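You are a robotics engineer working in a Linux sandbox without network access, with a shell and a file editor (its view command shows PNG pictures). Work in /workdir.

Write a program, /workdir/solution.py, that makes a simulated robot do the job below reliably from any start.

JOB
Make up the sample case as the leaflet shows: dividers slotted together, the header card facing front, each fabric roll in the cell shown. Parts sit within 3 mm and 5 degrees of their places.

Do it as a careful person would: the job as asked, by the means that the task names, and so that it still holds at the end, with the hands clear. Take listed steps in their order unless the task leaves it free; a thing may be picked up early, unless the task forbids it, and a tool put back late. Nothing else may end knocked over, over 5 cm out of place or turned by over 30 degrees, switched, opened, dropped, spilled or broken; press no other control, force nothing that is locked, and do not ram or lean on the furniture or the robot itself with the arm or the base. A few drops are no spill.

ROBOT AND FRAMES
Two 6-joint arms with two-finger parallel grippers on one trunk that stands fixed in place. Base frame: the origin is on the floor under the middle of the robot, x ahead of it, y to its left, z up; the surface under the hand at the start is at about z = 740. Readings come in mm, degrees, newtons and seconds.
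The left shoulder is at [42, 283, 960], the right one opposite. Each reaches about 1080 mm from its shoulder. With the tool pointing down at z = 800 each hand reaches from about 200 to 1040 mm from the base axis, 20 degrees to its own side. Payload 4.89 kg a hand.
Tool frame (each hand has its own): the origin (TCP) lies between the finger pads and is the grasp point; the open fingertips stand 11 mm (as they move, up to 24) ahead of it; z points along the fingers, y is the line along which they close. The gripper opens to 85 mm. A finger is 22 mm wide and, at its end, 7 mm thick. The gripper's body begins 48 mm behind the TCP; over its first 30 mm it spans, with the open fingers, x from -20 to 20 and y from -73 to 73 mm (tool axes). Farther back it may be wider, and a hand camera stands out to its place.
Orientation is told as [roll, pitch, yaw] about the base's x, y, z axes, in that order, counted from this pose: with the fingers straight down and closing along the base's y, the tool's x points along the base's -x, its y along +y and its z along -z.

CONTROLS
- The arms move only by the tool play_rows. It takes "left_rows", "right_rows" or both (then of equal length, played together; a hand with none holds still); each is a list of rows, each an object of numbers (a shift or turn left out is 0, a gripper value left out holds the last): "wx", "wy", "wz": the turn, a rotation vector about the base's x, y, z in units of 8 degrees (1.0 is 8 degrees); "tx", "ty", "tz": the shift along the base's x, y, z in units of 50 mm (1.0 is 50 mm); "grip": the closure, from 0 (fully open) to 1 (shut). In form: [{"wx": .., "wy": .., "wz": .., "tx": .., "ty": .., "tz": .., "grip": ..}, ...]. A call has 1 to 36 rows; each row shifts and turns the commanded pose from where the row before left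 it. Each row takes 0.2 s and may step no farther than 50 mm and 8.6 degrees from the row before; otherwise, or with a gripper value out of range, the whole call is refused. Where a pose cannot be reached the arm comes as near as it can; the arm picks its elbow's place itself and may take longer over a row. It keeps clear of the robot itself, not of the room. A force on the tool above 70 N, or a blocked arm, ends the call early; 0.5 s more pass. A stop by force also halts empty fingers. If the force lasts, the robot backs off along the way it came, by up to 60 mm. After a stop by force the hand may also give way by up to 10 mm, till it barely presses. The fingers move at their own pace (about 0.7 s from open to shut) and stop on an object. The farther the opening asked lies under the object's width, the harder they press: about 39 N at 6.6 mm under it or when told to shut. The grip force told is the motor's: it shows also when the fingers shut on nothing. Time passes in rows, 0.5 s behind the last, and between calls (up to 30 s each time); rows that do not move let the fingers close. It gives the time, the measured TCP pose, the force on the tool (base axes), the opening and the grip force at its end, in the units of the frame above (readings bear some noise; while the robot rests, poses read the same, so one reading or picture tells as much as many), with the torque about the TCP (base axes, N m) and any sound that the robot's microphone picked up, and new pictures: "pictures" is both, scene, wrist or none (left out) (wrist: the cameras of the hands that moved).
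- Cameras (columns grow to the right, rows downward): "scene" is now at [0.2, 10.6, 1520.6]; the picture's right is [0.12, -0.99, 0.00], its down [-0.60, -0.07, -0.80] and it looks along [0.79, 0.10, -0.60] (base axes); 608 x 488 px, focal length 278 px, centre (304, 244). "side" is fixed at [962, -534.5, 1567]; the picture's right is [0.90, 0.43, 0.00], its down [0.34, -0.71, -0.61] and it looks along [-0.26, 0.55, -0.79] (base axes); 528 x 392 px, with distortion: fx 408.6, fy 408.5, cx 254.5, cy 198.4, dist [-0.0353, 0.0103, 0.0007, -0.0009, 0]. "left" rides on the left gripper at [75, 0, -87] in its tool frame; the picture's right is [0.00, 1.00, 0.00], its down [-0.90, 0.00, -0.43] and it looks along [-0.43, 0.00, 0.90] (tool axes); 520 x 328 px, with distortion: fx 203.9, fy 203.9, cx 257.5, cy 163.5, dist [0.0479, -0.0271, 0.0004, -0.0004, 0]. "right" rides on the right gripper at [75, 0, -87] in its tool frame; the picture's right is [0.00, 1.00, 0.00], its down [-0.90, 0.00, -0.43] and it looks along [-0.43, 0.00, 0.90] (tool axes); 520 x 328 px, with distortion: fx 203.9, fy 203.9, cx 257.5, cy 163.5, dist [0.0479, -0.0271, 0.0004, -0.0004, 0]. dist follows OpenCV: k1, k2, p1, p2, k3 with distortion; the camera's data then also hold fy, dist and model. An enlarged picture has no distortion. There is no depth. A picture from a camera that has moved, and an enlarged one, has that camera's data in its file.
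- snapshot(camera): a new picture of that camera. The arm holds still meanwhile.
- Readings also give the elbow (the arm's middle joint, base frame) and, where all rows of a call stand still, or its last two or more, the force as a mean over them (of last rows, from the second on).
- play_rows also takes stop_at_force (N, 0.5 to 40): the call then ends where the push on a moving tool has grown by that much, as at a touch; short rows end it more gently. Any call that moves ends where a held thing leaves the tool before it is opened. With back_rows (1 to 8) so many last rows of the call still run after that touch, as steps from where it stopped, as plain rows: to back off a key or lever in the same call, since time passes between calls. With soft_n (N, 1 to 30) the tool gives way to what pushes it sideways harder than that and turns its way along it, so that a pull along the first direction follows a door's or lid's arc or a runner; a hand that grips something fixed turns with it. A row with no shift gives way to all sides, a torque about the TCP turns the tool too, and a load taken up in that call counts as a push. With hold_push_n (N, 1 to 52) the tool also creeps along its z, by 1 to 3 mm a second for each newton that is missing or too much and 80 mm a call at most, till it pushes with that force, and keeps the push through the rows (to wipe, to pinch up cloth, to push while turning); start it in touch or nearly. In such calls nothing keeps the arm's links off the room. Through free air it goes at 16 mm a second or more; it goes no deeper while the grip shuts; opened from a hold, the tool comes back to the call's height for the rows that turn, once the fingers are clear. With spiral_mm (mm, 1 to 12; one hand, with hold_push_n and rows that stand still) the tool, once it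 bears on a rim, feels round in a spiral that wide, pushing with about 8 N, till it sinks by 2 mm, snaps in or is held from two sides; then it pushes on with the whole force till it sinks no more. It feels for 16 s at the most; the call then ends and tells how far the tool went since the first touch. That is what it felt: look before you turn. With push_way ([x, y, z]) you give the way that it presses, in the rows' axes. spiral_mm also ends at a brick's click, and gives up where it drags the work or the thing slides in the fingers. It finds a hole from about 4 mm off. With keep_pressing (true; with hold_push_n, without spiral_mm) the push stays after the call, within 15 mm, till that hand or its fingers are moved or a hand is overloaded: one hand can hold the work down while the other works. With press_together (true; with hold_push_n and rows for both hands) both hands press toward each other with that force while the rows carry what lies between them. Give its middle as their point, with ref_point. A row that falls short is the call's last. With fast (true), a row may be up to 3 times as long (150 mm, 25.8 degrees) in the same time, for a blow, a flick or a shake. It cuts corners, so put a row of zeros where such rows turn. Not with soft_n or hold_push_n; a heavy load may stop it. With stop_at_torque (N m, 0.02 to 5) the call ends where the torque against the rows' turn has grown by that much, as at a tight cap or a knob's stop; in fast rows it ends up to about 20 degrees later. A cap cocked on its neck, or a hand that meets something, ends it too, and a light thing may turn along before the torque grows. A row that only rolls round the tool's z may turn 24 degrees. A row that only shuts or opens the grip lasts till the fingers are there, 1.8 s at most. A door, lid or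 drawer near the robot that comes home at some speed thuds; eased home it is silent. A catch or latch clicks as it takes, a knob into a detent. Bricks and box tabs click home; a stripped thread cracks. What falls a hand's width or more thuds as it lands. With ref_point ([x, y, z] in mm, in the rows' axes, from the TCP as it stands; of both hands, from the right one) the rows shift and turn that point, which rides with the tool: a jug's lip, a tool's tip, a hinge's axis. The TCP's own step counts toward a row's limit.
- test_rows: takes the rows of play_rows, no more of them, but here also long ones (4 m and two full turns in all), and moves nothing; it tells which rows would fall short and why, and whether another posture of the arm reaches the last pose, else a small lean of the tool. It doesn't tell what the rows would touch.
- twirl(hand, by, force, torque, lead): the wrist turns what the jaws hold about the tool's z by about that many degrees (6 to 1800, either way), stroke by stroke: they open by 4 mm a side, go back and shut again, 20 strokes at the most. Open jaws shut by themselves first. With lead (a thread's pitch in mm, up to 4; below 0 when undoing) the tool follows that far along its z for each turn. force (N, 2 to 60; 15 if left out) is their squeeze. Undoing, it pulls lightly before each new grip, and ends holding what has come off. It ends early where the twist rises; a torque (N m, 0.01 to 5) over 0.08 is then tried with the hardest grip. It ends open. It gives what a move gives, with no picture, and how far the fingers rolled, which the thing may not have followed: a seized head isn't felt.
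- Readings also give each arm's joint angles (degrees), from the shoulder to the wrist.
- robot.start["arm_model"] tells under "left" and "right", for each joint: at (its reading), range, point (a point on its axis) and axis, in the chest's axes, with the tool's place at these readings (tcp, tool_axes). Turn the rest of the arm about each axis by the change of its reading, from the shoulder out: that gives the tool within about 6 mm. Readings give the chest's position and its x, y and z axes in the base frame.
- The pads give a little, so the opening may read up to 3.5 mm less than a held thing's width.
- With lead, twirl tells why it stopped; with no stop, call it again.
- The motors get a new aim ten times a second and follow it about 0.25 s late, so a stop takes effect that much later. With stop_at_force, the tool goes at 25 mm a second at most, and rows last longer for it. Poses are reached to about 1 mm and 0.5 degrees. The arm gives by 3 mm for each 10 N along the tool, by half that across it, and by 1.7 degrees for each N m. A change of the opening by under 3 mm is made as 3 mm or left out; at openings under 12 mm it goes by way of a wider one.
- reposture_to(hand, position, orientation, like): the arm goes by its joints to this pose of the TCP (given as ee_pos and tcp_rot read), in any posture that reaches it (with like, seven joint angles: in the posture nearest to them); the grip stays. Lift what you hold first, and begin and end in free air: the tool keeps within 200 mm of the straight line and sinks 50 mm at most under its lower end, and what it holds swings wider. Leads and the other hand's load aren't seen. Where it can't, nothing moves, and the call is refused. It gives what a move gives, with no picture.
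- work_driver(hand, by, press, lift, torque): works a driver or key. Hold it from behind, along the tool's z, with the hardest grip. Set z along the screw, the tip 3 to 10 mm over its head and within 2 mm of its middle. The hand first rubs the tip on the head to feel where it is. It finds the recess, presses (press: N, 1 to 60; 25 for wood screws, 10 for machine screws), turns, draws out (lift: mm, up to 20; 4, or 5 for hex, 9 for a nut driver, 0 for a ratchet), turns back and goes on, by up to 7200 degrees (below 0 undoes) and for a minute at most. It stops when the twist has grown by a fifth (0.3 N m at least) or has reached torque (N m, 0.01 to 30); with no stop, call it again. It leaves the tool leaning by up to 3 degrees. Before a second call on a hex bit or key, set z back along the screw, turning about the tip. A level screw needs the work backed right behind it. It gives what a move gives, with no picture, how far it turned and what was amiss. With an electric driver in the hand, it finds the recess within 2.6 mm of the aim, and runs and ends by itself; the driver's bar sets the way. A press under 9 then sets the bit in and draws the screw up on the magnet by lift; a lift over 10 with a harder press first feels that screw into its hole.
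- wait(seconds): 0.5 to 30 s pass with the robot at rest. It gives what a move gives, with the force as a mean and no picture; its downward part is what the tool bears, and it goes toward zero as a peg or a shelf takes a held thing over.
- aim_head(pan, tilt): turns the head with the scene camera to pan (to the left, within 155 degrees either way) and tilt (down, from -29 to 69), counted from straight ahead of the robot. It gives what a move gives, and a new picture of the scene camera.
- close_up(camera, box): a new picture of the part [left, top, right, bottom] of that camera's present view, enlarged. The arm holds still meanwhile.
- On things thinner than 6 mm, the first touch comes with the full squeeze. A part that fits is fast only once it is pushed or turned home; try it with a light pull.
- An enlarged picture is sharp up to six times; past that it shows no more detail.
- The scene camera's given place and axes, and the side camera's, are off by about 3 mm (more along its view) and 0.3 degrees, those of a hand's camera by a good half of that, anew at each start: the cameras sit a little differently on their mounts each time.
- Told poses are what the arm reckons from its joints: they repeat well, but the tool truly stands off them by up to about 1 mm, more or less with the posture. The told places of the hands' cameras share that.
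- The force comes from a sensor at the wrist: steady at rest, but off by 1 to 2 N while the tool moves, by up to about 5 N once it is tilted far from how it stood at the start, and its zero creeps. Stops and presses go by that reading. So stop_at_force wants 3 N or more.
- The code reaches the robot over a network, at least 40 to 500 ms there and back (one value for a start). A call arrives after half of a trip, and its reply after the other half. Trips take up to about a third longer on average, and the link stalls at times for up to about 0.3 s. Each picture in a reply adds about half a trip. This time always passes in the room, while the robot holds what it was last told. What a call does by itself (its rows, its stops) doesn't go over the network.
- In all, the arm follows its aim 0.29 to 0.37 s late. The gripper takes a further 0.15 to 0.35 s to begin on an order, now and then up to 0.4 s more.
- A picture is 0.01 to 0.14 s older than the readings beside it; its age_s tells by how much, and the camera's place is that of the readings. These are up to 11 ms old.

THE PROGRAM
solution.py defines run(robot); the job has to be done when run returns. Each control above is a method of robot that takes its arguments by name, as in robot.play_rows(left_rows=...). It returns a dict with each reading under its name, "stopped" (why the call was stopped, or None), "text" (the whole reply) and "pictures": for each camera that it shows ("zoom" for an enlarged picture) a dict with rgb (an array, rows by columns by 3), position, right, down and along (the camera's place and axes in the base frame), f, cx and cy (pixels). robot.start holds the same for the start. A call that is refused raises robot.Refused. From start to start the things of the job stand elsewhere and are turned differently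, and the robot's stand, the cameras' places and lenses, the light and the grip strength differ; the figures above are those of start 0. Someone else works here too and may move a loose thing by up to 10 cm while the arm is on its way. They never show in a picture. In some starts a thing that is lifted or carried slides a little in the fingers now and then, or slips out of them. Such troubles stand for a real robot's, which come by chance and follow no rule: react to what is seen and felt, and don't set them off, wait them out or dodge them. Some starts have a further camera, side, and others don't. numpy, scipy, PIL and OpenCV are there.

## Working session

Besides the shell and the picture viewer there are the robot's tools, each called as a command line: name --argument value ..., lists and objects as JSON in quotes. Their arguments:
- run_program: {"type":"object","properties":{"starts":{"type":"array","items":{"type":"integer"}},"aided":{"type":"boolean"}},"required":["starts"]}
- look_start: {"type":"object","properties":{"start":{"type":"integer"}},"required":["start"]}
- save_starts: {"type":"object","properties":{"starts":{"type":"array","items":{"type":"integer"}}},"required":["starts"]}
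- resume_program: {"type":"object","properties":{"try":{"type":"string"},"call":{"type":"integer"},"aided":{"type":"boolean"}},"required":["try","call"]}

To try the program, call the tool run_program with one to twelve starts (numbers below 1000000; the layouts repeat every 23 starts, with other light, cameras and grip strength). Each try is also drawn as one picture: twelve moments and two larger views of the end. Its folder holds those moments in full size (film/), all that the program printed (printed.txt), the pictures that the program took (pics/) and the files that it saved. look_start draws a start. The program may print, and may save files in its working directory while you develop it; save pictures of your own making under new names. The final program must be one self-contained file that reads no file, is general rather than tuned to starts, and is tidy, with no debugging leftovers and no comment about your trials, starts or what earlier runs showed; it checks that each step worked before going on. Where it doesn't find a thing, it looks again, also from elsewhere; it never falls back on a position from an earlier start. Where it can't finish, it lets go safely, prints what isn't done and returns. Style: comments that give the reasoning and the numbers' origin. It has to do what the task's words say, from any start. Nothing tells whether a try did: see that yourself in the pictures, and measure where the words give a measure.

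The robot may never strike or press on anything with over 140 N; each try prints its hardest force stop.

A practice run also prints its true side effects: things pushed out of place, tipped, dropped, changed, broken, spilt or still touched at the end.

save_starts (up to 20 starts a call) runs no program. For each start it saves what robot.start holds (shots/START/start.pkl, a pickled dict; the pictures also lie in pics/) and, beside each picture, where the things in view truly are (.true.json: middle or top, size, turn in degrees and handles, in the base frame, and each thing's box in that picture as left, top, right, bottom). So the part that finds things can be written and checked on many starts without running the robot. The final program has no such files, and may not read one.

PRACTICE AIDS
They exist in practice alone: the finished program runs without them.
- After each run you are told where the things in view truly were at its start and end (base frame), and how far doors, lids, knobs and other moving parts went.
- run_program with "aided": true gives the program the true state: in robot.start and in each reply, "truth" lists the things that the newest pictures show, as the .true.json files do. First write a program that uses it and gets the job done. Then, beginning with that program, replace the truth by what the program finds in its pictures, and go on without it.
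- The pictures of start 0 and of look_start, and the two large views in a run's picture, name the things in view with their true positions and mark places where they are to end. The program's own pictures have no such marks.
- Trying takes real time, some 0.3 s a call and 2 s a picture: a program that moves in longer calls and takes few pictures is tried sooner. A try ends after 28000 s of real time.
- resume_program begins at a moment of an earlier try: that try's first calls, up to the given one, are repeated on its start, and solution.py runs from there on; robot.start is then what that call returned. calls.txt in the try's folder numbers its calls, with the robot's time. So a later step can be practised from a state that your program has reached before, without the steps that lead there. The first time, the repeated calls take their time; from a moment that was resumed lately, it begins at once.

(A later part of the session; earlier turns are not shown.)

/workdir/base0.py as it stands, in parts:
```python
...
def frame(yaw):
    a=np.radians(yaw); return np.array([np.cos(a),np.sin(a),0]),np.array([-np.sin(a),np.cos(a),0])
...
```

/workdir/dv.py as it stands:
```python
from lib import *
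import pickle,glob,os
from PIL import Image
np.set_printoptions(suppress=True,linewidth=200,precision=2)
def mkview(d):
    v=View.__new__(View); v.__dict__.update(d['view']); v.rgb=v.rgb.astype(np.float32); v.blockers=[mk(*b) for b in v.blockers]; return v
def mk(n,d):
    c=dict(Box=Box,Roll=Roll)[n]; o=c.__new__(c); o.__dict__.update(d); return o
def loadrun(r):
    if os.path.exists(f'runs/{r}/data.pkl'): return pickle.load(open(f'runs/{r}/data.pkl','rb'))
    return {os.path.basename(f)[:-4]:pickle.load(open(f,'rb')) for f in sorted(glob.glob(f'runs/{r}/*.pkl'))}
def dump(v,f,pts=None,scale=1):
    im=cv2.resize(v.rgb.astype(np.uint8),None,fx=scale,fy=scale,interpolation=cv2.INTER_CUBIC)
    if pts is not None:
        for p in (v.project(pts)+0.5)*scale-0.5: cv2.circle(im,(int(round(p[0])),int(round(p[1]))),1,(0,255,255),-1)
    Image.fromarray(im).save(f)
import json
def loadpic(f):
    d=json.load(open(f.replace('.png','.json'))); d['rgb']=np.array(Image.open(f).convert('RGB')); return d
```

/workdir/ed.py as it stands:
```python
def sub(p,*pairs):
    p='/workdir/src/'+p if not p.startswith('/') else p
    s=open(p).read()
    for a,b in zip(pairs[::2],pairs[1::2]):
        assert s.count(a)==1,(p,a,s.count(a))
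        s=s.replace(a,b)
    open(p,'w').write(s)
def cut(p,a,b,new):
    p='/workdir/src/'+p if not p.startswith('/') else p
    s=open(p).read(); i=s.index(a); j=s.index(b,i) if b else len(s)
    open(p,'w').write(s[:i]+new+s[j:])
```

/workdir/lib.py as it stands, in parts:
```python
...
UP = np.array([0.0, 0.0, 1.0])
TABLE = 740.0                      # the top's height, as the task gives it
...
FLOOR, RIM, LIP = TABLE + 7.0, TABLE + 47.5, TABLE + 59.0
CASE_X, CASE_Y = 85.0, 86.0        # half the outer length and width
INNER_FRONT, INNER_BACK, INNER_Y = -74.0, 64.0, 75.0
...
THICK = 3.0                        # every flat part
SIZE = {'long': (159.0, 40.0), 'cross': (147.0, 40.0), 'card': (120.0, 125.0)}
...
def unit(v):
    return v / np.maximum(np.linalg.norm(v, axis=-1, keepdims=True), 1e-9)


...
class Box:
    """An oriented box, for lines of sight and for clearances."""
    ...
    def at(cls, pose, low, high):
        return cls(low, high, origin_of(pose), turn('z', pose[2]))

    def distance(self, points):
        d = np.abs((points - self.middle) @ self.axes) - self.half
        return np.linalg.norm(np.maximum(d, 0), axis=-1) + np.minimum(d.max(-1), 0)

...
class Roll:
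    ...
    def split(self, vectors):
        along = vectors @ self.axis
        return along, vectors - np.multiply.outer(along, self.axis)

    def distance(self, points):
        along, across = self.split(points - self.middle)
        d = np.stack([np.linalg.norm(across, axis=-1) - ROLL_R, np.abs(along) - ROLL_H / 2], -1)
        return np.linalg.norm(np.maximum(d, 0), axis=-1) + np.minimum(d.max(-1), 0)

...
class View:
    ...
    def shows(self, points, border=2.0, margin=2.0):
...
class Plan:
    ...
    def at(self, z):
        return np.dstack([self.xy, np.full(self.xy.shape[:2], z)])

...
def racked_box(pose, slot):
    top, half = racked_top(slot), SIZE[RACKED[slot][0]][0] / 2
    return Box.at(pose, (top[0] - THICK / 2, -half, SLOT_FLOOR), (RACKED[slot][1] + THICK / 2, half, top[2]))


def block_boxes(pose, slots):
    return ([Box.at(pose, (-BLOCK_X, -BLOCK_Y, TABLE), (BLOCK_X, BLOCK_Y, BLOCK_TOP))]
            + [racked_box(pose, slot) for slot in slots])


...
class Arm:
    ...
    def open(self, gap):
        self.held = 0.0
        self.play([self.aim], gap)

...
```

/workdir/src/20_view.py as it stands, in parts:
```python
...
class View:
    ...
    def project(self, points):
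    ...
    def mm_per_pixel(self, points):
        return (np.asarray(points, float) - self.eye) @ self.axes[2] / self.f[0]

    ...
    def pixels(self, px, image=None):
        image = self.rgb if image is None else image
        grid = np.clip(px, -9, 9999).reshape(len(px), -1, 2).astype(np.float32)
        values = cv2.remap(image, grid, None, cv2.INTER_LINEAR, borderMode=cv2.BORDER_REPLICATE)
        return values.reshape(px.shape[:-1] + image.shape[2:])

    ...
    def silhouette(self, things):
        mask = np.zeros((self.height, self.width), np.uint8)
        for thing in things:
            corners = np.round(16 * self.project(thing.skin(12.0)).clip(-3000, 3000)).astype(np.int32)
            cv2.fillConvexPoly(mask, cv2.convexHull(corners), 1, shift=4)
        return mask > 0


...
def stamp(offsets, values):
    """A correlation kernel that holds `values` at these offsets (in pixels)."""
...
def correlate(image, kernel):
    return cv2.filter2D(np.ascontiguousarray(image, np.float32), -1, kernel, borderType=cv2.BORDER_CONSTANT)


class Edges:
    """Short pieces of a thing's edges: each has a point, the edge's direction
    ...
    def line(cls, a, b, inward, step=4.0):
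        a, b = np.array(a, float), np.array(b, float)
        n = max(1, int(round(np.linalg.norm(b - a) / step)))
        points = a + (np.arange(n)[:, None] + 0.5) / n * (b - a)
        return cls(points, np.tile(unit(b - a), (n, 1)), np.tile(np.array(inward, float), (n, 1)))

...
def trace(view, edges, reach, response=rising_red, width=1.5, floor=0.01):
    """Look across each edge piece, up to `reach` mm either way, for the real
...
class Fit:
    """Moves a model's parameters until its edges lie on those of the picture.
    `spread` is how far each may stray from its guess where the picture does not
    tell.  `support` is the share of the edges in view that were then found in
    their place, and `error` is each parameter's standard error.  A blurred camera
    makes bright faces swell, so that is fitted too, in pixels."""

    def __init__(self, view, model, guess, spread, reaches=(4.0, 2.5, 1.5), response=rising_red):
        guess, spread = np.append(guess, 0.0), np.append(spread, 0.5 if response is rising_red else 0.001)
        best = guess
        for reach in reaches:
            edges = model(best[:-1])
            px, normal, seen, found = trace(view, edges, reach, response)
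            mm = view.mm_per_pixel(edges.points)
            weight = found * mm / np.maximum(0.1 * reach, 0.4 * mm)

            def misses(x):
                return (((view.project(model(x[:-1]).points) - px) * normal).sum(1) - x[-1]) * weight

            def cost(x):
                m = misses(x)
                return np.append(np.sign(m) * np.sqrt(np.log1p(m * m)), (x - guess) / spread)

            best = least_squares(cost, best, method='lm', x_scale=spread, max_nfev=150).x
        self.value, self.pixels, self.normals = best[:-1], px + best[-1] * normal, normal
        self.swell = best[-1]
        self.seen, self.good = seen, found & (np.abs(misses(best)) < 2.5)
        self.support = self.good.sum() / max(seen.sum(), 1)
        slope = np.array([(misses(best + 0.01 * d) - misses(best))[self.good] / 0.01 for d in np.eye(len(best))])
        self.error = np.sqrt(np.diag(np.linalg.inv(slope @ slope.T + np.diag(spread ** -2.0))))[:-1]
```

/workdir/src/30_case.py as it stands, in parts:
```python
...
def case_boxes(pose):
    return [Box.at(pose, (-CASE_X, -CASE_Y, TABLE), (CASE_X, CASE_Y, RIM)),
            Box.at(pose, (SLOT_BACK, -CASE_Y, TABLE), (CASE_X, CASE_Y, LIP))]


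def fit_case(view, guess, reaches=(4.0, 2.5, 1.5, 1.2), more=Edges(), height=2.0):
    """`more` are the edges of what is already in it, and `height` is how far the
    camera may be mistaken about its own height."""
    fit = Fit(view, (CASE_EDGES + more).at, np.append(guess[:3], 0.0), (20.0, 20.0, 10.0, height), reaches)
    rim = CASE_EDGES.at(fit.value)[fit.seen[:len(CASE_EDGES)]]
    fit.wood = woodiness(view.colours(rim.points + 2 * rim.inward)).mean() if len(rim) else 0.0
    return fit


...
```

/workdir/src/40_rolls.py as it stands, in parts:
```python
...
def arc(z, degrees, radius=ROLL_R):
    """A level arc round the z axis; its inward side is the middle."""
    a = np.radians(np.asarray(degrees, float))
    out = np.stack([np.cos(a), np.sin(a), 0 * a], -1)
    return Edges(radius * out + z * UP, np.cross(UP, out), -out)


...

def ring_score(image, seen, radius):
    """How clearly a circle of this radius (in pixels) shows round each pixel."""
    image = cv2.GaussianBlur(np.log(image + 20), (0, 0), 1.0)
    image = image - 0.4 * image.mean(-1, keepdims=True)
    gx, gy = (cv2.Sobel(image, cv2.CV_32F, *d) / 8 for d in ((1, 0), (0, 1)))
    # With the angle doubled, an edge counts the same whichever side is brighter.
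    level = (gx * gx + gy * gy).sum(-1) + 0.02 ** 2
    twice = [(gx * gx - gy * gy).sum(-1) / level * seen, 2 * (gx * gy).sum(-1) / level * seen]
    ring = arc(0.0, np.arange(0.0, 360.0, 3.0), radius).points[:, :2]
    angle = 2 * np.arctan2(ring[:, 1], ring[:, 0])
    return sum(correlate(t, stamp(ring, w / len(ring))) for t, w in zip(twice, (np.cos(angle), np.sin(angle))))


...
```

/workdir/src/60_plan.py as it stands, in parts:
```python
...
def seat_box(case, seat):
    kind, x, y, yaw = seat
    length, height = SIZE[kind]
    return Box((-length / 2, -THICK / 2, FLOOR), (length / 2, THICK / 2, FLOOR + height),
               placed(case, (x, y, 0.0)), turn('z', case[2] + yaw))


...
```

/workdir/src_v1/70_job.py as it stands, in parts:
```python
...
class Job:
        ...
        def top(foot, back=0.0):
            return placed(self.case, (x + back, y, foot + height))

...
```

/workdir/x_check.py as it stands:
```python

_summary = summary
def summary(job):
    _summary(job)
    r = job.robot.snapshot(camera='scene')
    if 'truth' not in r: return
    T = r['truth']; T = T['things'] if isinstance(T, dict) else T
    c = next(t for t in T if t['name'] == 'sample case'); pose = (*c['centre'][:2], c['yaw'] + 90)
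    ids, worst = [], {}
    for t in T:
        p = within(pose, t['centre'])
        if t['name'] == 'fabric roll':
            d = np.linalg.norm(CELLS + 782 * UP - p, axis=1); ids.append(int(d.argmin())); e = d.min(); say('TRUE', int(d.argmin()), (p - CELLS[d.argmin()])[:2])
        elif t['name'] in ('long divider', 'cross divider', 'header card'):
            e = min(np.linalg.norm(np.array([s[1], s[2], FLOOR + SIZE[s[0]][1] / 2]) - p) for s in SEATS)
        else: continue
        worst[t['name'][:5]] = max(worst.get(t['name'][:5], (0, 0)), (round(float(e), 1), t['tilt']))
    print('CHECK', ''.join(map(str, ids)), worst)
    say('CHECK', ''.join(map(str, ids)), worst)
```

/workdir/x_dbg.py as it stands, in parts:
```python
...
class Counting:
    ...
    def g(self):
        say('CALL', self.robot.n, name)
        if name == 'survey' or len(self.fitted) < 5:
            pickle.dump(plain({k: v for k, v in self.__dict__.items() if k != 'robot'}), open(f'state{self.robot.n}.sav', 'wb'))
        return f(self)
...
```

View /workdir/v/a.png

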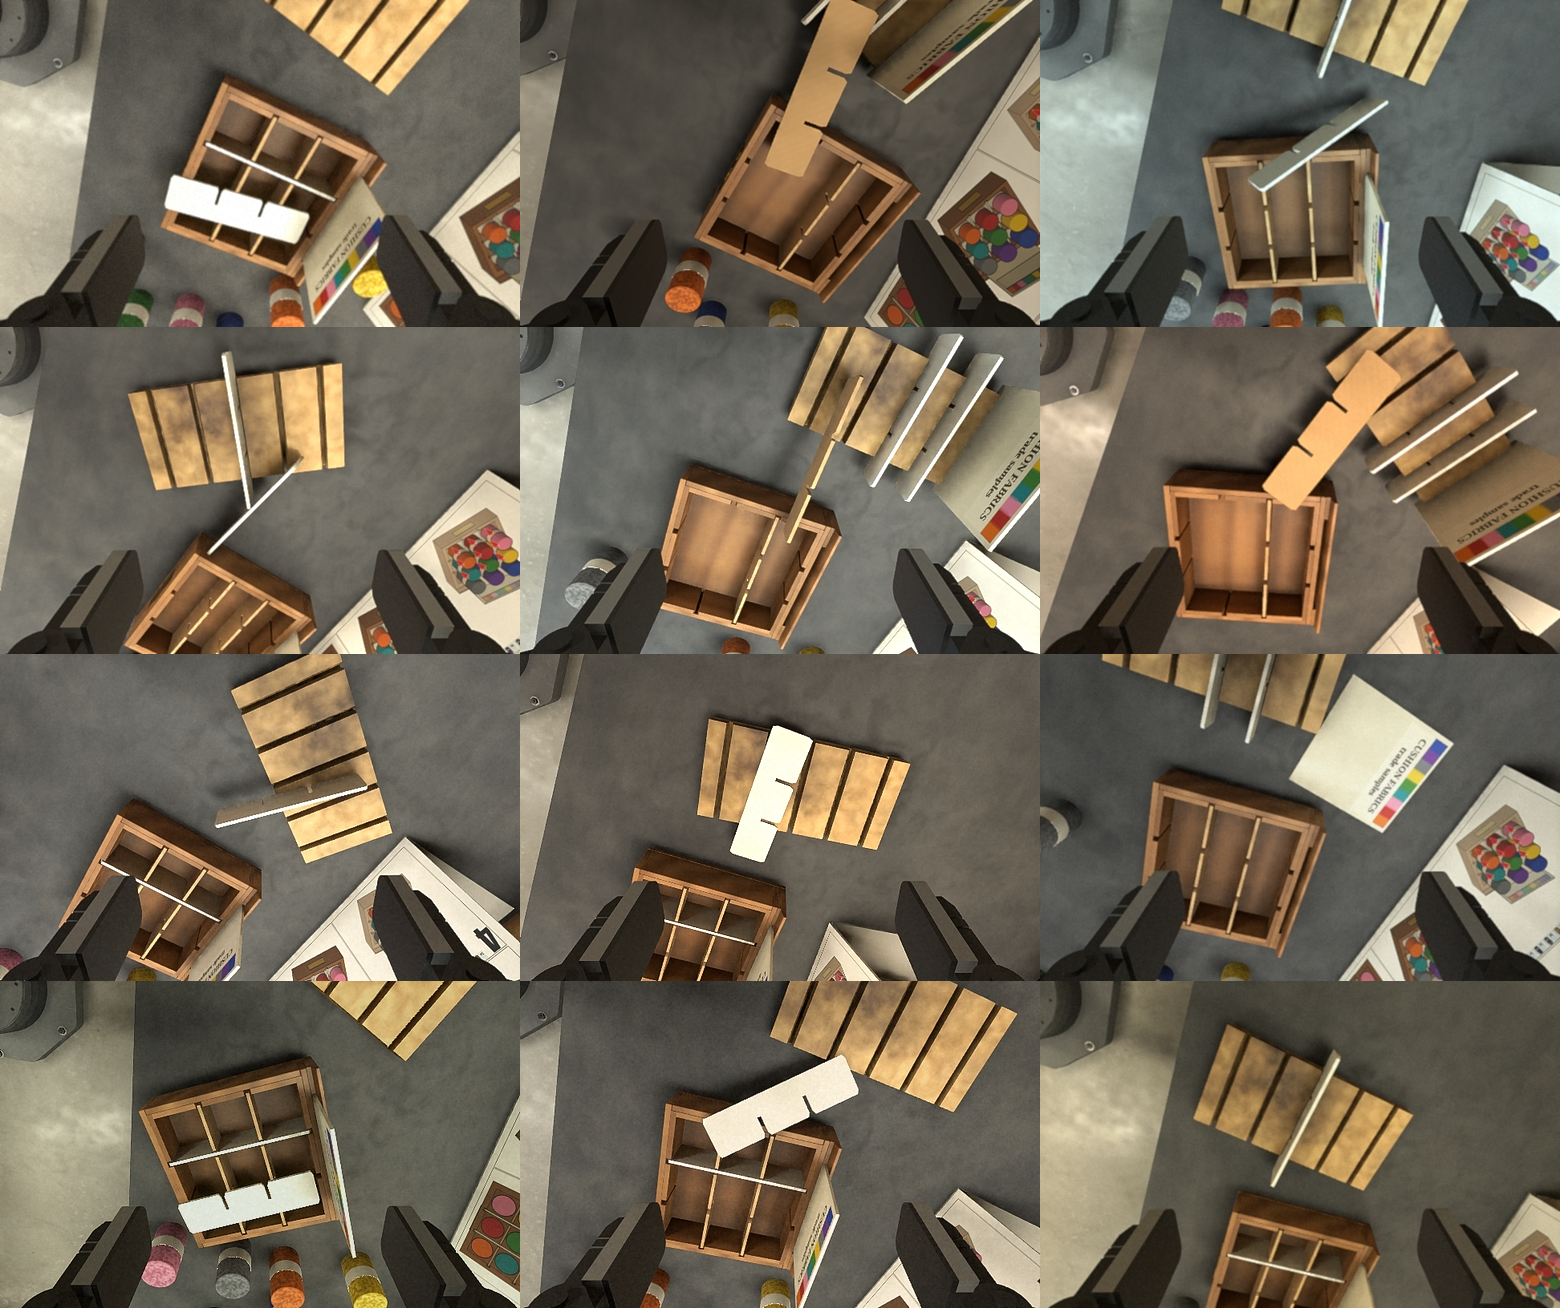

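```bash
cd /workdir; python - <<'E'
from ed import *
sub('20_view.py','''    makes bright faces swell, so that is fitted too, in pixels."""
''','''    makes bright faces swell, so that is fitted too, in pixels.  With a list of
    views, the model gives a list of edges."""
''',
'''        best = guess
        for reach in reaches:
            edges = model(best[:-1])
            px, normal, seen, found = trace(view, edges, reach, response)
            mm = view.mm_per_pixel(edges.points)
            weight = found * mm / np.maximum(0.1 * reach, 0.4 * mm)

            def misses(x):
                return (((view.project(model(x[:-1]).points) - px) * normal).sum(1) - x[-1]) * weight
''','''        best = guess

        def shown(x):
            return zip(view, model(x[:-1])) if isinstance(view, list) else [(view, model(x[:-1]))]

        for reach in reaches:
            traces = [(*trace(v, edges, reach, response), v.mm_per_pixel(edges.points)) for v, edges in shown(best)]
            px, normal, seen, found, mm = map(np.concatenate, zip(*traces))
            weight = found * mm / np.maximum(0.1 * reach, 0.4 * mm)

            def misses(x):
                drawn = np.vstack([v.project(edges.points) for v, edges in shown(x)])
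                return (((drawn - px) * normal).sum(1) - x[-1]) * weight
''')
sub('40_rolls.py','''def ring_score(image, seen, radius):
    """How clearly a circle of this radius (in pixels) shows round each pixel."""
    image = cv2.GaussianBlur(np.log(image + 20), (0, 0), 1.0)
    image = image - 0.4 * image.mean(-1, keepdims=True)
    gx, gy = (cv2.Sobel(image, cv2.CV_32F, *d) / 8 for d in ((1, 0), (0, 1)))
    # With the angle doubled, an edge counts the same whichever side is brighter.
    level = (gx * gx + gy * gy).sum(-1) + 0.02 ** 2
    twice = [(gx * gx - gy * gy).sum(-1) / level * seen, 2 * (gx * gy).sum(-1) / level * seen]
    ring = arc(0.0, np.arange(0.0, 360.0, 3.0), radius).points[:, :2]
    angle = 2 * np.arctan2(ring[:, 1], ring[:, 0])
    return sum(correlate(t, stamp(ring, w / len(ring))) for t, w in zip(twice, (np.cos(angle), np.sin(angle))))
''','''def edge_ways(image, seen):
    """The cosine and sine of twice the angle across the edge at each pixel, fading
    where there is none.  So an edge counts the same whichever side is brighter."""
    image = cv2.GaussianBlur(np.log(image + 20), (0, 0), 1.0)
    image = image - 0.4 * image.mean(-1, keepdims=True)
    gx, gy = (cv2.Sobel(image, cv2.CV_32F, *d) / 8 for d in ((1, 0), (0, 1)))
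    level = (gx * gx + gy * gy).sum(-1) + 0.02 ** 2
    return (gx * gx - gy * gy).sum(-1) / level * seen, 2 * (gx * gy).sum(-1) / level * seen


def ring_score(image, seen, radius):
    """How clearly a circle of this radius (in pixels) shows round each pixel."""
    ring = arc(0.0, np.arange(0.0, 360.0, 3.0), radius).points[:, :2]
    angle = 2 * np.arctan2(ring[:, 1], ring[:, 0])
    return sum(correlate(ways, stamp(ring, wave(angle) / len(ring)))
               for ways, wave in zip(edge_ways(image, seen), (np.cos, np.sin)))
''')
E
cat > src/47_plates.py <<'E'


# ---------------------------------------------------------------- a flat part that has fallen

def plate(kind, middle, axes):
    """A flat part anywhere.  Its own x runs along it, y through it and z to its top."""
    half = np.array([SIZE[kind][0], THICK, SIZE[kind][1]]) / 2
    return Box(-half, half, middle, axes)


def plate_edges(part, eye):
    """The edges of a flat part that show from `eye`, in its own frame.  Its corners are round."""
    (x, y, z), eye, e = part.half, (eye - part.middle) @ part.axes, Edges()
    for side, face in itertools.product((1, -1), (1, -1)):
        if face * eye[1] > y or side * eye[2] > z:
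            e += Edges.line((6 - x, face * y, side * z), (x - 6, face * y, side * z), (0, 0, -side), 8.0)
        if face * eye[1] > y or side * eye[0] > x:
            e += Edges.line((side * x, face * y, 6 - z), (side * x, face * y, z - 6), (-side, 0, 0), 5.0)
    return e


def straight_edges(view):
    """The lines of sight to both ends of each straight edge, over 25 mm long, in an enlarged picture."""
    ends = cv2.createLineSegmentDetector().detect(view.rgb.mean(-1).astype(np.uint8))[0].reshape(-1, 2, 2)
    rays = np.dstack([(ends - view.centre) / view.f, np.ones(ends.shape[:2])]) @ view.axes
    return rays[np.linalg.norm(rays[:, 0] - rays[:, 1], axis=1) * (view.eye[2] - RIM) > 25]


def lines_in_space(views):
    """The middles and directions of straight edges above the table that show in two views."""
    lines = []
    for (a, rays_a), (b, rays_b) in itertools.combinations([(view, straight_edges(view)) for view in views], 2):
        normal_a, normal_b = (unit(np.cross(rays[:, 0], rays[:, 1])) for rays in (rays_a, rays_b))
        for rays, normal in zip(rays_a, normal_a):
            ends_a = a.eye + ((normal_b @ (b.eye - a.eye))[:, None] / (normal_b @ rays.T + 1e-9))[..., None] * rays
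            ends_b = b.eye + (normal @ (a.eye - b.eye) / (rays_b @ normal + 1e-9))[..., None] * rays_b
            ends, along = np.hstack([ends_a, ends_b]), np.cross(normal, normal_b)
            s = (ends * unit(along)[:, None]).sum(-1)
            shared = np.minimum(s[:, :2].max(1), s[:, 2:].max(1)) - np.maximum(s[:, :2].min(1), s[:, 2:].min(1))
            good = ((np.linalg.norm(along, axis=1) > 0.15) & (shared > 0.4 * np.ptp(s, axis=1)) & (np.ptp(s, axis=1) < 170)
                    & (ends[..., 2].min(1) > TABLE - 3) & (ends[..., 2].max(1) < TABLE + 150) & (np.abs(unit(along)[:, 2]) < 0.7))
            lines += zip(ends[good].mean(1), unit(along[good]))
    return lines


def plate_guesses(views, kind, things, count):
    """The likeliest poses of a flat part: each straight edge is tried as one of its
    long ones, slid along and turned round it."""
    length, height = SIZE[kind]
    outline = sum((Edges.line((-x * length / 2 + y * length / 2, 0, -y * height / 2 - x * height / 2),
                              (x * length / 2 + y * length / 2, 0, y * height / 2 - x * height / 2), (0, 0, 0), 13.0 if x else 8.0)
                   for x, y in ((1, 0), (-1, 0), (0, 1), (0, -1))), Edges())
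    maps = [cv2.GaussianBlur(np.dstack(edge_ways(view.rgb, ~view.silhouette(view.blockers))), (0, 0), 1.0) for view in views]
    rolls, slides = np.radians(np.arange(0.0, 360.0, 400 / height)), np.arange(-60.0, 61.0, 4.0)
    guesses = []
    for middle, along in lines_in_space(views):
        level = unit(np.cross(UP, along))
        ups = np.outer(np.cos(rolls), level) + np.outer(np.sin(rolls), np.cross(along, level))
        axes = np.stack([0 * ups + along, np.cross(ups, along), ups], -1)
        middles = middle + height / 2 * ups[:, None] + slides[:, None] * along
        points = middles[:, :, None] + (axes @ outline.points.T).transpose(0, 2, 1)[:, None]
        ahead = (axes @ outline.along.T).transpose(0, 2, 1)[:, None]
        score = 0.0
        for view, ways in zip(views, maps):
            px = view.project(points)
            du, dv = np.moveaxis(unit(view.project(points[:, :1] + ahead) - px[:, :1]), -1, 0)
            seen = view.pixels(px, ways)
            score = score + (seen[..., 0] * (dv * dv - du * du) - seen[..., 1] * 2 * du * dv).mean(-1)
        score[points[..., 2].min(-1) < TABLE - 4] = -9
        i, j = np.unravel_index(score.argmax(), score.shape)
        guesses.append((score.max(), plate(kind, middles[i, j], axes[i])))
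    kept = []
    for score, guess in sorted(guesses, key=lambda guess: -guess[0]):
        skin = guess.skin(20.0)
        if len(kept) < count and all(np.abs(other.distance(skin)).mean() > 3 for other in things + kept):
            guess.score = score
            kept.append(guess)
    return kept


def fit_plate(views, kind, guess):
    """The flat part as the views show it, and the support for that."""
    def part(value):
        return plate(kind, guess.middle + value[:3], Rotation.from_rotvec(value[3:], degrees=True).as_matrix() @ guess.axes)

    edges = [plate_edges(guess, view.eye) for view in views]

    def model(value):
        moved = part(value)
        return [e.moved(moved.middle, moved.axes) for e in edges]

    fit = Fit(views, model, np.zeros(6), (8.0, 8.0, 8.0, 8.0, 8.0, 8.0), (5.0, 3.0, 2.0, 1.5), colour_step)
    return part(fit.value), fit.good.sum() / max(fit.seen.sum(), len(fit.seen) / 2)
E
cat >> src/60_plan.py <<'E'
E
./build.sh x_dbg.py x_check.py
cat > t_plate.py <<'E'
from dv import *
import sys,time
def load(r):
    ds=[pickle.load(open(r+f'/side{k}.pkl','rb')) for k in range(4)]
    return ds[0],[mkview(d) for d in ds]
if __name__=='__main__':
  k=0
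  for r in sorted(glob.glob('runs/02[78]_*')):
    if len(sys.argv)>1 and r.split('start')[1] not in sys.argv[1:]: continue
    d,views=load(r); kind=d['kind']
    things=[racked_box(d['block'],s) for s in d['racked'] if s!=d['slot']]+[seat_box(d['case'],s) for s in d['fitted']]
    t=time.time(); n=len(lines_in_space(views)); g=plate_guesses(views,kind,things,6); t1=time.time()
    fits=[fit_plate(views,kind,p) for p in g]; t2=time.time()
    print(r,kind,n,round(t1-t,1),round(t2-t1,1),[(t['centre'],t['tilt']) for t in d['truth']])
    for p,(f,s) in zip(g,fits):
        e=min(np.linalg.norm(f.middle-t['centre']) for t in d['truth'])
        print('   ',round(p.score,2),round(s,2),f.middle,round(e,1),f.axes[:,2], '***' if e<4 else '')
E
python t_plate.py
```

```text
runs/027_start112 cross 616 3.1 0.5 [([743.0, 47.0, 788.0], 90), ([762.0, 100.0, 767.0], 0)]
    3.49 0.86 [741.7   46.67 789.78] 2.2 [ 0.02 -1.   -0.  ] ***
    2.57 0.51 [778.54 159.37 767.3 ] 61.6 [-0.01 -0.05 -1.  ] 
    2.53 0.67 [804.58  70.7  788.3 ] 55.9 [-0.99  0.1  -0.07] 
    2.45 0.64 [804.59  70.7  788.3 ] 55.9 [-0.99  0.1  -0.07] 
    2.42 0.46 [742.56 -11.48 763.28] 63.5 [-0.    0.02 -1.  ] 
    2.26 0.66 [752.47  82.51 788.39] 29.2 [-0.11 -0.99  0.08] 
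runs/027_start113 long 548 3.2 0.6 [([859.0, 119.0, 767.0], 0), ([796.0, 236.0, 789.0], 90)]
    3.05 0.95 [795.48 236.58 790.54] 1.7 [1.   0.07 0.01] ***
    2.77 0.7 [881.01 122.45 789.32] 31.5 [ 0.99 -0.09  0.12] 
    2.73 0.61 [853.68 118.5  765.08] 5.7 [-0.22  0.02 -0.97] 
    2.68 0.77 [923.45 119.25 784.89] 66.9 [ 0.02 -0.   -1.  ] 
    2.64 0.48 [748.33 125.76 763.47] 110.9 [-0.32  0.02 -0.95] 
    2.62 0.76 [884.79 116.39 781.22] 29.6 [-0.95  0.09 -0.29] 
runs/027_start114 cross 770 3.9 0.7 [([761.0, 272.0, 768.0], 0), ([784.0, 147.0, 792.0], 28)]
    2.94 0.94 [784.3  147.17 792.84] 0.9 [-0.34 -0.33 -0.88] ***
    2.77 0.66 [796.38  43.89 789.56] 103.9 [-0.9  -0.42  0.14] 
    2.77 0.62 [814.02  53.81 764.22] 101.8 [-0.03  0.07 -1.  ] 
    2.67 0.5 [717.39   8.41 768.57] 155.5 [-0.3  -0.14 -0.94] 
    2.63 0.62 [751.3   20.99 785.24] 130.4 [ 0.91  0.42 -0.06] 
    2.56 0.6 [771.1   32.93 760.82] 119.0 [-0.06 -0.03 -1.  ] 
runs/027_start115 cross 531 2.8 0.4 [([713.0, 226.0, 768.0], 3), ([758.0, 161.0, 771.0], 18)]
    3.24 0.57 [756.12 160.28 771.89] 2.2 [ 0.39  0.07 -0.92] ***
    3.05 0.81 [757.29 159.31 776.12] 5.4 [ 0.37  0.06 -0.93] 
    2.96 0.58 [815.05  71.55 763.24] 106.4 [-0.01  0.02 -1.  ] 
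    2.48 0.66 [712.38 225.34 775.39] 7.4 [ 0.03  0.02 -1.  ] 
    2.39 0.71 [711.1  224.32 768.8 ] 2.7 [-0.03 -0.02 -1.  ] ***
    2.22 0.61 [706.92  17.68 767.96] 152.2 [ 0.04 -0.01 -1.  ] 
runs/027_start116 long 636 3.5 0.5 [([803.0, 25.0, 767.0], 0), ([810.0, 176.0, 795.0], 11)]
    3.02 0.85 [869.51  33.9  780.15] 68.4 [ 0.08  0.   -1.  ] 
    2.67 0.66 [867.8   31.91 780.72] 66.6 [ 0.17  0.01 -0.99] 
    2.59 0.67 [848.64  26.63 771.59] 45.9 [ 0.02  0.   -1.  ] 
    2.56 0.66 [862.33  24.29 768.13] 59.3 [ 0.04 -0.01 -1.  ] 
    2.53 0.96 [810.04 175.04 795.64] 1.2 [ 0.01 -0.19 -0.98] ***
    2.5 0.63 [866.95  32.22 792.56] 69.2 [ 0.35  0.01 -0.94] 
runs/027_start117 long 563 3.2 0.6 [([772.0, 142.0, 767.0], 0), ([757.0, 296.0, 776.0], 96)]
    3.15 0.86 [755.44 297.01 778.22] 2.9 [ 0.98 -0.13  0.12] ***
    3.0 0.78 [829.61 177.74 779.97] 69.0 [ 0.14  0.07 -0.99] 
    2.99 0.85 [828.18 176.96 779.58] 67.4 [ 0.07  0.03 -1.  ] 
    2.77 0.73 [826.13 175.88 763.03] 64.0 [-0.27 -0.13  0.95] 
    2.59 0.66 [819.45 159.83 763.49] 50.8 [0.32 0.16 0.93] 
    2.58 0.61 [813.45 161.75 768.65] 45.9 [-0.02  0.01 -1.  ] 
runs/027_start118 cross 634 3.6 0.5 [([900.0, 295.0, 780.0], 0), ([848.0, 131.0, 767.0], 0)]
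    3.0 0.49 [842.75 195.27 767.22] 64.5 [ 0.03  0.12 -0.99] 
    2.74 0.9 [900.02 295.13 781.3 ] 1.3 [ 0.01 -0.   -1.  ] ***
    2.47 0.9 [900.02 295.14 781.3 ] 1.3 [ 0.01 -0.   -1.  ] ***
    2.32 0.91 [900.01 295.12 781.3 ] 1.3 [ 0.01 -0.   -1.  ] ***
    2.31 0.91 [900.01 295.12 781.3 ] 1.3 [ 0.01 -0.   -1.  ] ***
    2.27 0.72 [933.91  93.65 799.17] 99.0 [ 0.01 -0.01  1.  ] 
runs/027_start119 cross 502 2.9 0.5 [([826.0, 179.0, 761.0], 90), ([817.0, 6.0, 767.0], 0)]
    3.5 0.97 [826.93 178.62 762.84] 2.1 [0.99 0.12 0.01] ***
    2.95 0.6 [811.14  65.86 761.46] 60.4 [-0.01  0.16 -0.99] 
    2.64 0.97 [826.93 178.6  762.84] 2.1 [-0.99 -0.12 -0.01] ***
    2.63 0.6 [805.37  65.2  766.92] 60.3 [-0.01  0.04  1.  ] 
    2.37 0.69 [912.7  193.86 759.88] 88.0 [ 0.97  0.25 -0.01] 
    2.27 0.71 [879.95 185.32 760.23] 54.3 [-0.97 -0.25  0.01] 
runs/027_start120 card 619 16.7 0.5 [([947.0, 242.0, 741.0], 90)]
    3.68 0.96 [947.37 242.11 743.38] 2.4 [-1.    0.06 -0.  ] ***
    2.86 0.76 [944.46 240.37 748.8 ] 8.4 [-0.08 -0.99  0.1 ] 
    2.77 0.96 [947.31 242.12 743.38] 2.4 [-1.    0.06 -0.  ] ***
    2.55 0.76 [928.42 243.33 743.21] 18.8 [-1.    0.06 -0.01] 
    2.45 0.76 [944.88 243.09 748.18] 7.6 [ 0.07  1.   -0.  ] 
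    2.19 0.58 [755.78 283.18 781.71] 199.8 [-0.15  0.92  0.35] 
runs/027_start121 cross 559 3.0 0.6 [([756.0, -97.0, 788.0], 90), ([734.0, -36.0, 767.0], 0)]
    3.18 0.87 [756.2  -96.77 789.72] 1.8 [ 0.46 -0.89  0.02] ***
    2.51 0.52 [707.92  22.74 765.52] 64.3 [-0.14  0.12 -0.98] 
    2.46 0.69 [739.12 -58.04 787.76] 30.7 [ 0.43 -0.9   0.05] 
    2.36 0.44 [ 779.67 -137.    772.56] 49.0 [ 0.03 -0.03 -1.  ] 
    2.32 0.76 [816.15  -8.45 852.77] 121.9 [-0.14 -0.07  0.99] 
    2.27 0.62 [825.84 -26.29 772.76] 92.5 [ 0.24  0.18 -0.95] 
runs/027_start122 cross 587 3.3 0.7 [([839.0, 96.0, 781.0], 105), ([824.0, 13.0, 767.0], 0)]
    3.41 0.91 [840.09  95.68 782.26] 1.7 [ 0.7  -0.68  0.24] ***
    2.62 0.67 [913.27 -15.67 769.29] 93.8 [-0.22 -0.02  0.97] 
    2.55 0.63 [909.54   9.66 806.56] 94.3 [-0.16 -0.04 -0.99] 
    2.48 0.7 [871.38  -7.26 788.65] 55.9 [0.99 0.11 0.09] 
    2.41 0.69 [916.38 -20.18 853.44] 130.8 [-0.32 -0.04  0.95] 
    2.41 0.73 [912.33 -16.25 853.4 ] 127.0 [ 0.16  0.05 -0.99] 
runs/027_start123 cross 497 3.1 0.5 [([753.0, 148.0, 768.0], 0), ([802.0, -25.0, 767.0], 0)]
    3.03 0.47 [799.2   38.21 764.41] 63.3 [-0.01  0.17 -0.99] 
    2.89 0.83 [753.93 148.27 768.92] 1.3 [ 0. -0. -1.] ***
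    2.7 0.5 [754.07 148.11 776.38] 8.4 [ 0.  0. -1.] 
    2.64 0.49 [815.64  35.8  762.57] 62.5 [-0.   -0.03 -1.  ] 
    2.55 0.68 [815.29 122.38 760.1 ] 67.8 [ 1.   -0.07 -0.  ] 
    2.38 0.54 [814.4  121.94 756.05] 67.8 [-0.97  0.07  0.22] 
```

```bash
cd /workdir; cat >> src/30_case.py <<'E'
E
python - <<'E'
from ed import *
sub('30_case.py','''def fit_case(view,''','''def case_walls(pose):
    """Like case_boxes, but hollow."""
    spans = [((-CASE_X, -CASE_Y), (INNER_FRONT, CASE_Y)), ((INNER_BACK, -CASE_Y), (CASE_X, CASE_Y)),
             ((-CASE_X, -CASE_Y), (CASE_X, -INNER_Y)), ((-CASE_X, INNER_Y), (CASE_X, CASE_Y))]
    return ([Box.at(pose, (*low, TABLE), (*high, RIM)) for low, high in spans] + case_boxes(pose)[1:]
            + [Box.at(pose, (-CASE_X, -CASE_Y, TABLE), (CASE_X, CASE_Y, FLOOR))])


def fit_case(view,''')
sub('47_plates.py','all(np.abs(other.distance(skin)).mean() > 3 for other in things + kept)','all(other.distance(skin).mean() > 3 for other in things + kept)')
E
./build.sh x_dbg.py x_check.py
cat > t_plate.py <<'E'
from dv import *
import sys,time
def load(r):
    ds=[pickle.load(open(r+f'/side{k}.pkl','rb')) for k in range(4)]
    return ds[0],[mkview(d) for d in ds]
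def overlay(views,f,name):
    for k,v in enumerate(views):
        e=plate_edges(f,v.eye).moved(f.middle,f.axes); dump(v,f'v/{name}{k}.png',e.points[v.shows(e.points)],1.5)
if __name__=='__main__':
  k=0
  for r in sorted(glob.glob('runs/02[78]_*')):
    if len(sys.argv)>1 and r.split('start')[1] not in sys.argv[1:]: continue
    d,views=load(r); kind=d['kind']
    things=[racked_box(d['block'],s) for s in d['racked'] if s!=d['slot']]+[seat_box(d['case'],s) for s in d['fitted']]+case_walls(d['case'])[:-1]
    t=time.time(); g=plate_guesses(views,kind,things,12); t1=time.time()
    for v in views: v.blockers+=things+block_boxes(d['block'],[])
    fits=[fit_plate(views,kind,p) for p in g]; t2=time.time()
    print(r,kind,round(t1-t,1),round(t2-t1,1),[(t['centre'],t['tilt']) for t in d['truth']])
    order=np.argsort([-s for f,s in fits]); last=None
    for i in order[:5]:
        f,s=fits[i]
        e=min(np.linalg.norm(f.middle-t['centre']) for t in d['truth'])
        if last is None or abs(e-last)>0.2: print('   ',i,round(g[i].score,2),round(s,2),f.middle,round(e,1),f.axes[:,2], '***' if e<4 else '')
        last=e
    overlay(views,fits[order[0]][0],'q')
E
python t_plate.py; python t_plate.py 115 >/dev/null; python cat.py v/a.png 2 1 v/q?.png
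```

```text
runs/027_start112 cross 3.1 1.3 [([743.0, 47.0, 788.0], 90), ([762.0, 100.0, 767.0], 0)]
    0 3.49 0.83 [741.69  46.7  789.77] 2.2 [ 0.02 -1.    0.  ] ***
    1 2.53 0.69 [804.15  70.76 788.56] 55.6 [-0.99  0.1  -0.12] 
    5 2.23 0.56 [745.42   6.17 790.25] 41.0 [-0.02  1.   -0.06] 
    8 2.18 0.56 [839.24  78.7  796.96] 85.5 [-0.58  0.06  0.81] 
runs/027_start113 long 2.8 1.2 [([859.0, 119.0, 767.0], 0), ([796.0, 236.0, 789.0], 90)]
    0 3.05 0.98 [795.49 236.59 790.52] 1.7 [1.   0.07 0.01] ***
    6 2.54 0.78 [919.08 122.3  788.43] 63.9 [ 0.08 -0.02 -1.  ] 
    1 2.77 0.68 [880.82 121.01 789.05] 31.1 [ 0.99 -0.09  0.15] 
    11 2.29 0.62 [912.42 117.31 803.47] 64.7 [ 0.25 -0.02 -0.97] 
    7 2.47 0.56 [878.09 120.82 793.33] 32.6 [ 0.99 -0.09  0.09] 
runs/027_start114 cross 3.7 1.1 [([761.0, 272.0, 768.0], 0), ([784.0, 147.0, 792.0], 28)]
    0 2.94 0.95 [784.29 147.16 792.8 ] 0.9 [-0.34 -0.33 -0.88] ***
    8 2.47 0.93 [770.75  32.95 768.19] 117.3 [-0.12 -0.06 -0.99] 
    6 2.56 0.78 [835.76  62.75 789.16] 98.9 [0.9  0.42 0.14] 
    1 2.77 0.63 [796.29  44.1  789.45] 103.7 [-0.9  -0.42  0.15] 
runs/027_start115 cross 2.7 1.1 [([713.0, 226.0, 768.0], 3), ([758.0, 161.0, 771.0], 18)]
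    1 3.05 0.81 [757.29 159.31 776.1 ] 5.4 [ 0.37  0.06 -0.93] 
    2 2.48 0.76 [712.43 225.91 775.38] 7.4 [ 0.04  0.03 -1.  ] 
    8 2.09 0.69 [787.63  -2.   794.32] 167.3 [-0.97  0.18  0.14] 
    0 3.24 0.57 [756.16 160.42 771.91] 2.1 [ 0.39  0.07 -0.92] ***
    9 2.09 0.56 [721.76  59.08 768.92] 108.2 [-0.36  0.07 -0.93] 
runs/027_start116 long 3.4 1.1 [([803.0, 25.0, 767.0], 0), ([810.0, 176.0, 795.0], 11)]
    1 2.53 0.97 [810.04 175.04 795.64] 1.2 [ 0.01 -0.19 -0.98] ***
    0 2.57 0.78 [868.35  38.49 784.51] 69.0 [ 0.17  0.01 -0.98] 
    10 2.18 0.61 [862.83  33.64 782.7 ] 62.5 [ 0.48  0.02 -0.88] 
    3 2.33 0.54 [859.86  44.35 794.71] 66.1 [ 0.14  0.01 -0.99] 
    8 2.19 0.51 [782.15 109.05 756.11] 82.3 [ 0.01  0.02 -1.  ] 
runs/027_start117 long 3.0 1.1 [([772.0, 142.0, 767.0], 0), ([757.0, 296.0, 776.0], 96)]
    0 3.15 0.92 [755.43 296.89 778.14] 2.8 [ 0.99 -0.13  0.11] ***
    4 2.4 0.86 [825.92 177.63 785.51] 67.2 [ 0.02  0.01 -1.  ] 
    6 2.33 0.58 [871.69 349.76 773.55] 126.7 [-0.2   0.07 -0.98] 
    7 2.31 0.55 [828.07 177.41 795.7 ] 72.3 [ 0.45  0.22 -0.87] 
    2 2.44 0.48 [793.71 145.04 790.46] 32.1 [-0.88 -0.42 -0.23] 
runs/027_start118 cross 3.3 1.2 [([900.0, 295.0, 780.0], 0), ([848.0, 131.0, 767.0], 0)]
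    3 2.31 0.95 [899.99 295.14 781.11] 1.1 [ 0. -0. -1.] ***
    5 2.27 0.66 [952.05 280.1  759.99] 57.7 [ 0.84 -0.55  0.  ] 
    8 2.18 0.65 [929.35 107.03 790.84] 88.1 [ 0.51  0.   -0.86] 
runs/027_start119 cross 2.6 1.1 [([826.0, 179.0, 761.0], 90), ([817.0, 6.0, 767.0], 0)]
    2 2.64 0.98 [826.93 178.62 762.62] 1.9 [-0.99 -0.12 -0.01] ***
    1 2.95 0.54 [811.19  69.67 762.14] 64.1 [ 0.02  0.   -1.  ] 
    5 2.18 0.49 [869.57 225.25 760.28] 63.5 [0.97 0.25 0.03] 
    7 2.03 0.44 [810.45  32.48 788.35] 34.6 [ 0.12 -0.96  0.23] 
runs/027_start120 card 16.8 1.2 [([947.0, 242.0, 741.0], 90)]
    0 3.68 1.0 [947.34 242.11 743.36] 2.4 [-1.    0.06 -0.  ] ***
    7 2.16 0.88 [944.01 242.31 743.01] 3.6 [-1.    0.06 -0.  ] ***
    3 2.55 0.86 [928.46 243.31 743.18] 18.7 [-1.    0.06 -0.01] 
    1 2.86 0.76 [944.42 240.32 748.78] 8.4 [-0.08 -0.99  0.1 ] 
runs/027_start121 cross 3.1 1.1 [([756.0, -97.0, 788.0], 90), ([734.0, -36.0, 767.0], 0)]
    0 3.18 0.93 [756.2  -96.76 789.71] 1.7 [ 0.46 -0.89  0.02] ***
    2 2.46 0.76 [739.94 -59.87 787.91] 32.3 [ 0.46 -0.88  0.06] 
    8 2.14 0.66 [747.29 -53.04 793.45] 34.2 [ 0.43 -0.89  0.11] 
    4 2.26 0.61 [ 777.15 -125.93  800.32] 37.9 [ 0.26 -0.44 -0.86] 
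    5 2.25 0.59 [686.63 -73.24 789.06] 64.2 [0.89 0.43 0.12] 
runs/027_start122 cross 3.0 1.3 [([839.0, 96.0, 781.0], 105), ([824.0, 13.0, 767.0], 0)]
    0 3.41 0.92 [840.1   95.66 782.21] 1.7 [ 0.7  -0.68  0.24] ***
    11 2.15 0.59 [917.16 -36.38 858.88] 139.9 [ 0.23 -0.01 -0.97] 
    3 2.41 0.56 [915.2  -16.21 858.1 ] 132.2 [-0.38 -0.05  0.92] 
    8 2.18 0.51 [737.13  -9.11 771.77] 89.8 [-0.4  -0.03 -0.91] 
    2 2.48 0.47 [875.29  -5.14 789.24] 58.8 [ 0.99  0.08 -0.09] 
runs/027_start123 cross 2.6 1.3 [([753.0, 148.0, 768.0], 0), ([802.0, -25.0, 767.0], 0)]
    1 2.89 0.96 [753.94 148.27 768.92] 1.3 [ 0. -0. -1.] ***
    3 2.5 0.62 [753.91 148.32 772.89] 5.0 [ 0.07 -0.01 -1.  ] 
    0 3.03 0.51 [798.71  37.4  760.  ] 62.9 [-0.03  0.06 -1.  ] 
    10 2.2 0.5 [815.48 123.22 760.52] 67.6 [ 1.   -0.07  0.03] 
    8 2.23 0.47 [810.03 122.22 760.32] 63.1 [-0.99  0.05 -0.13] 
```

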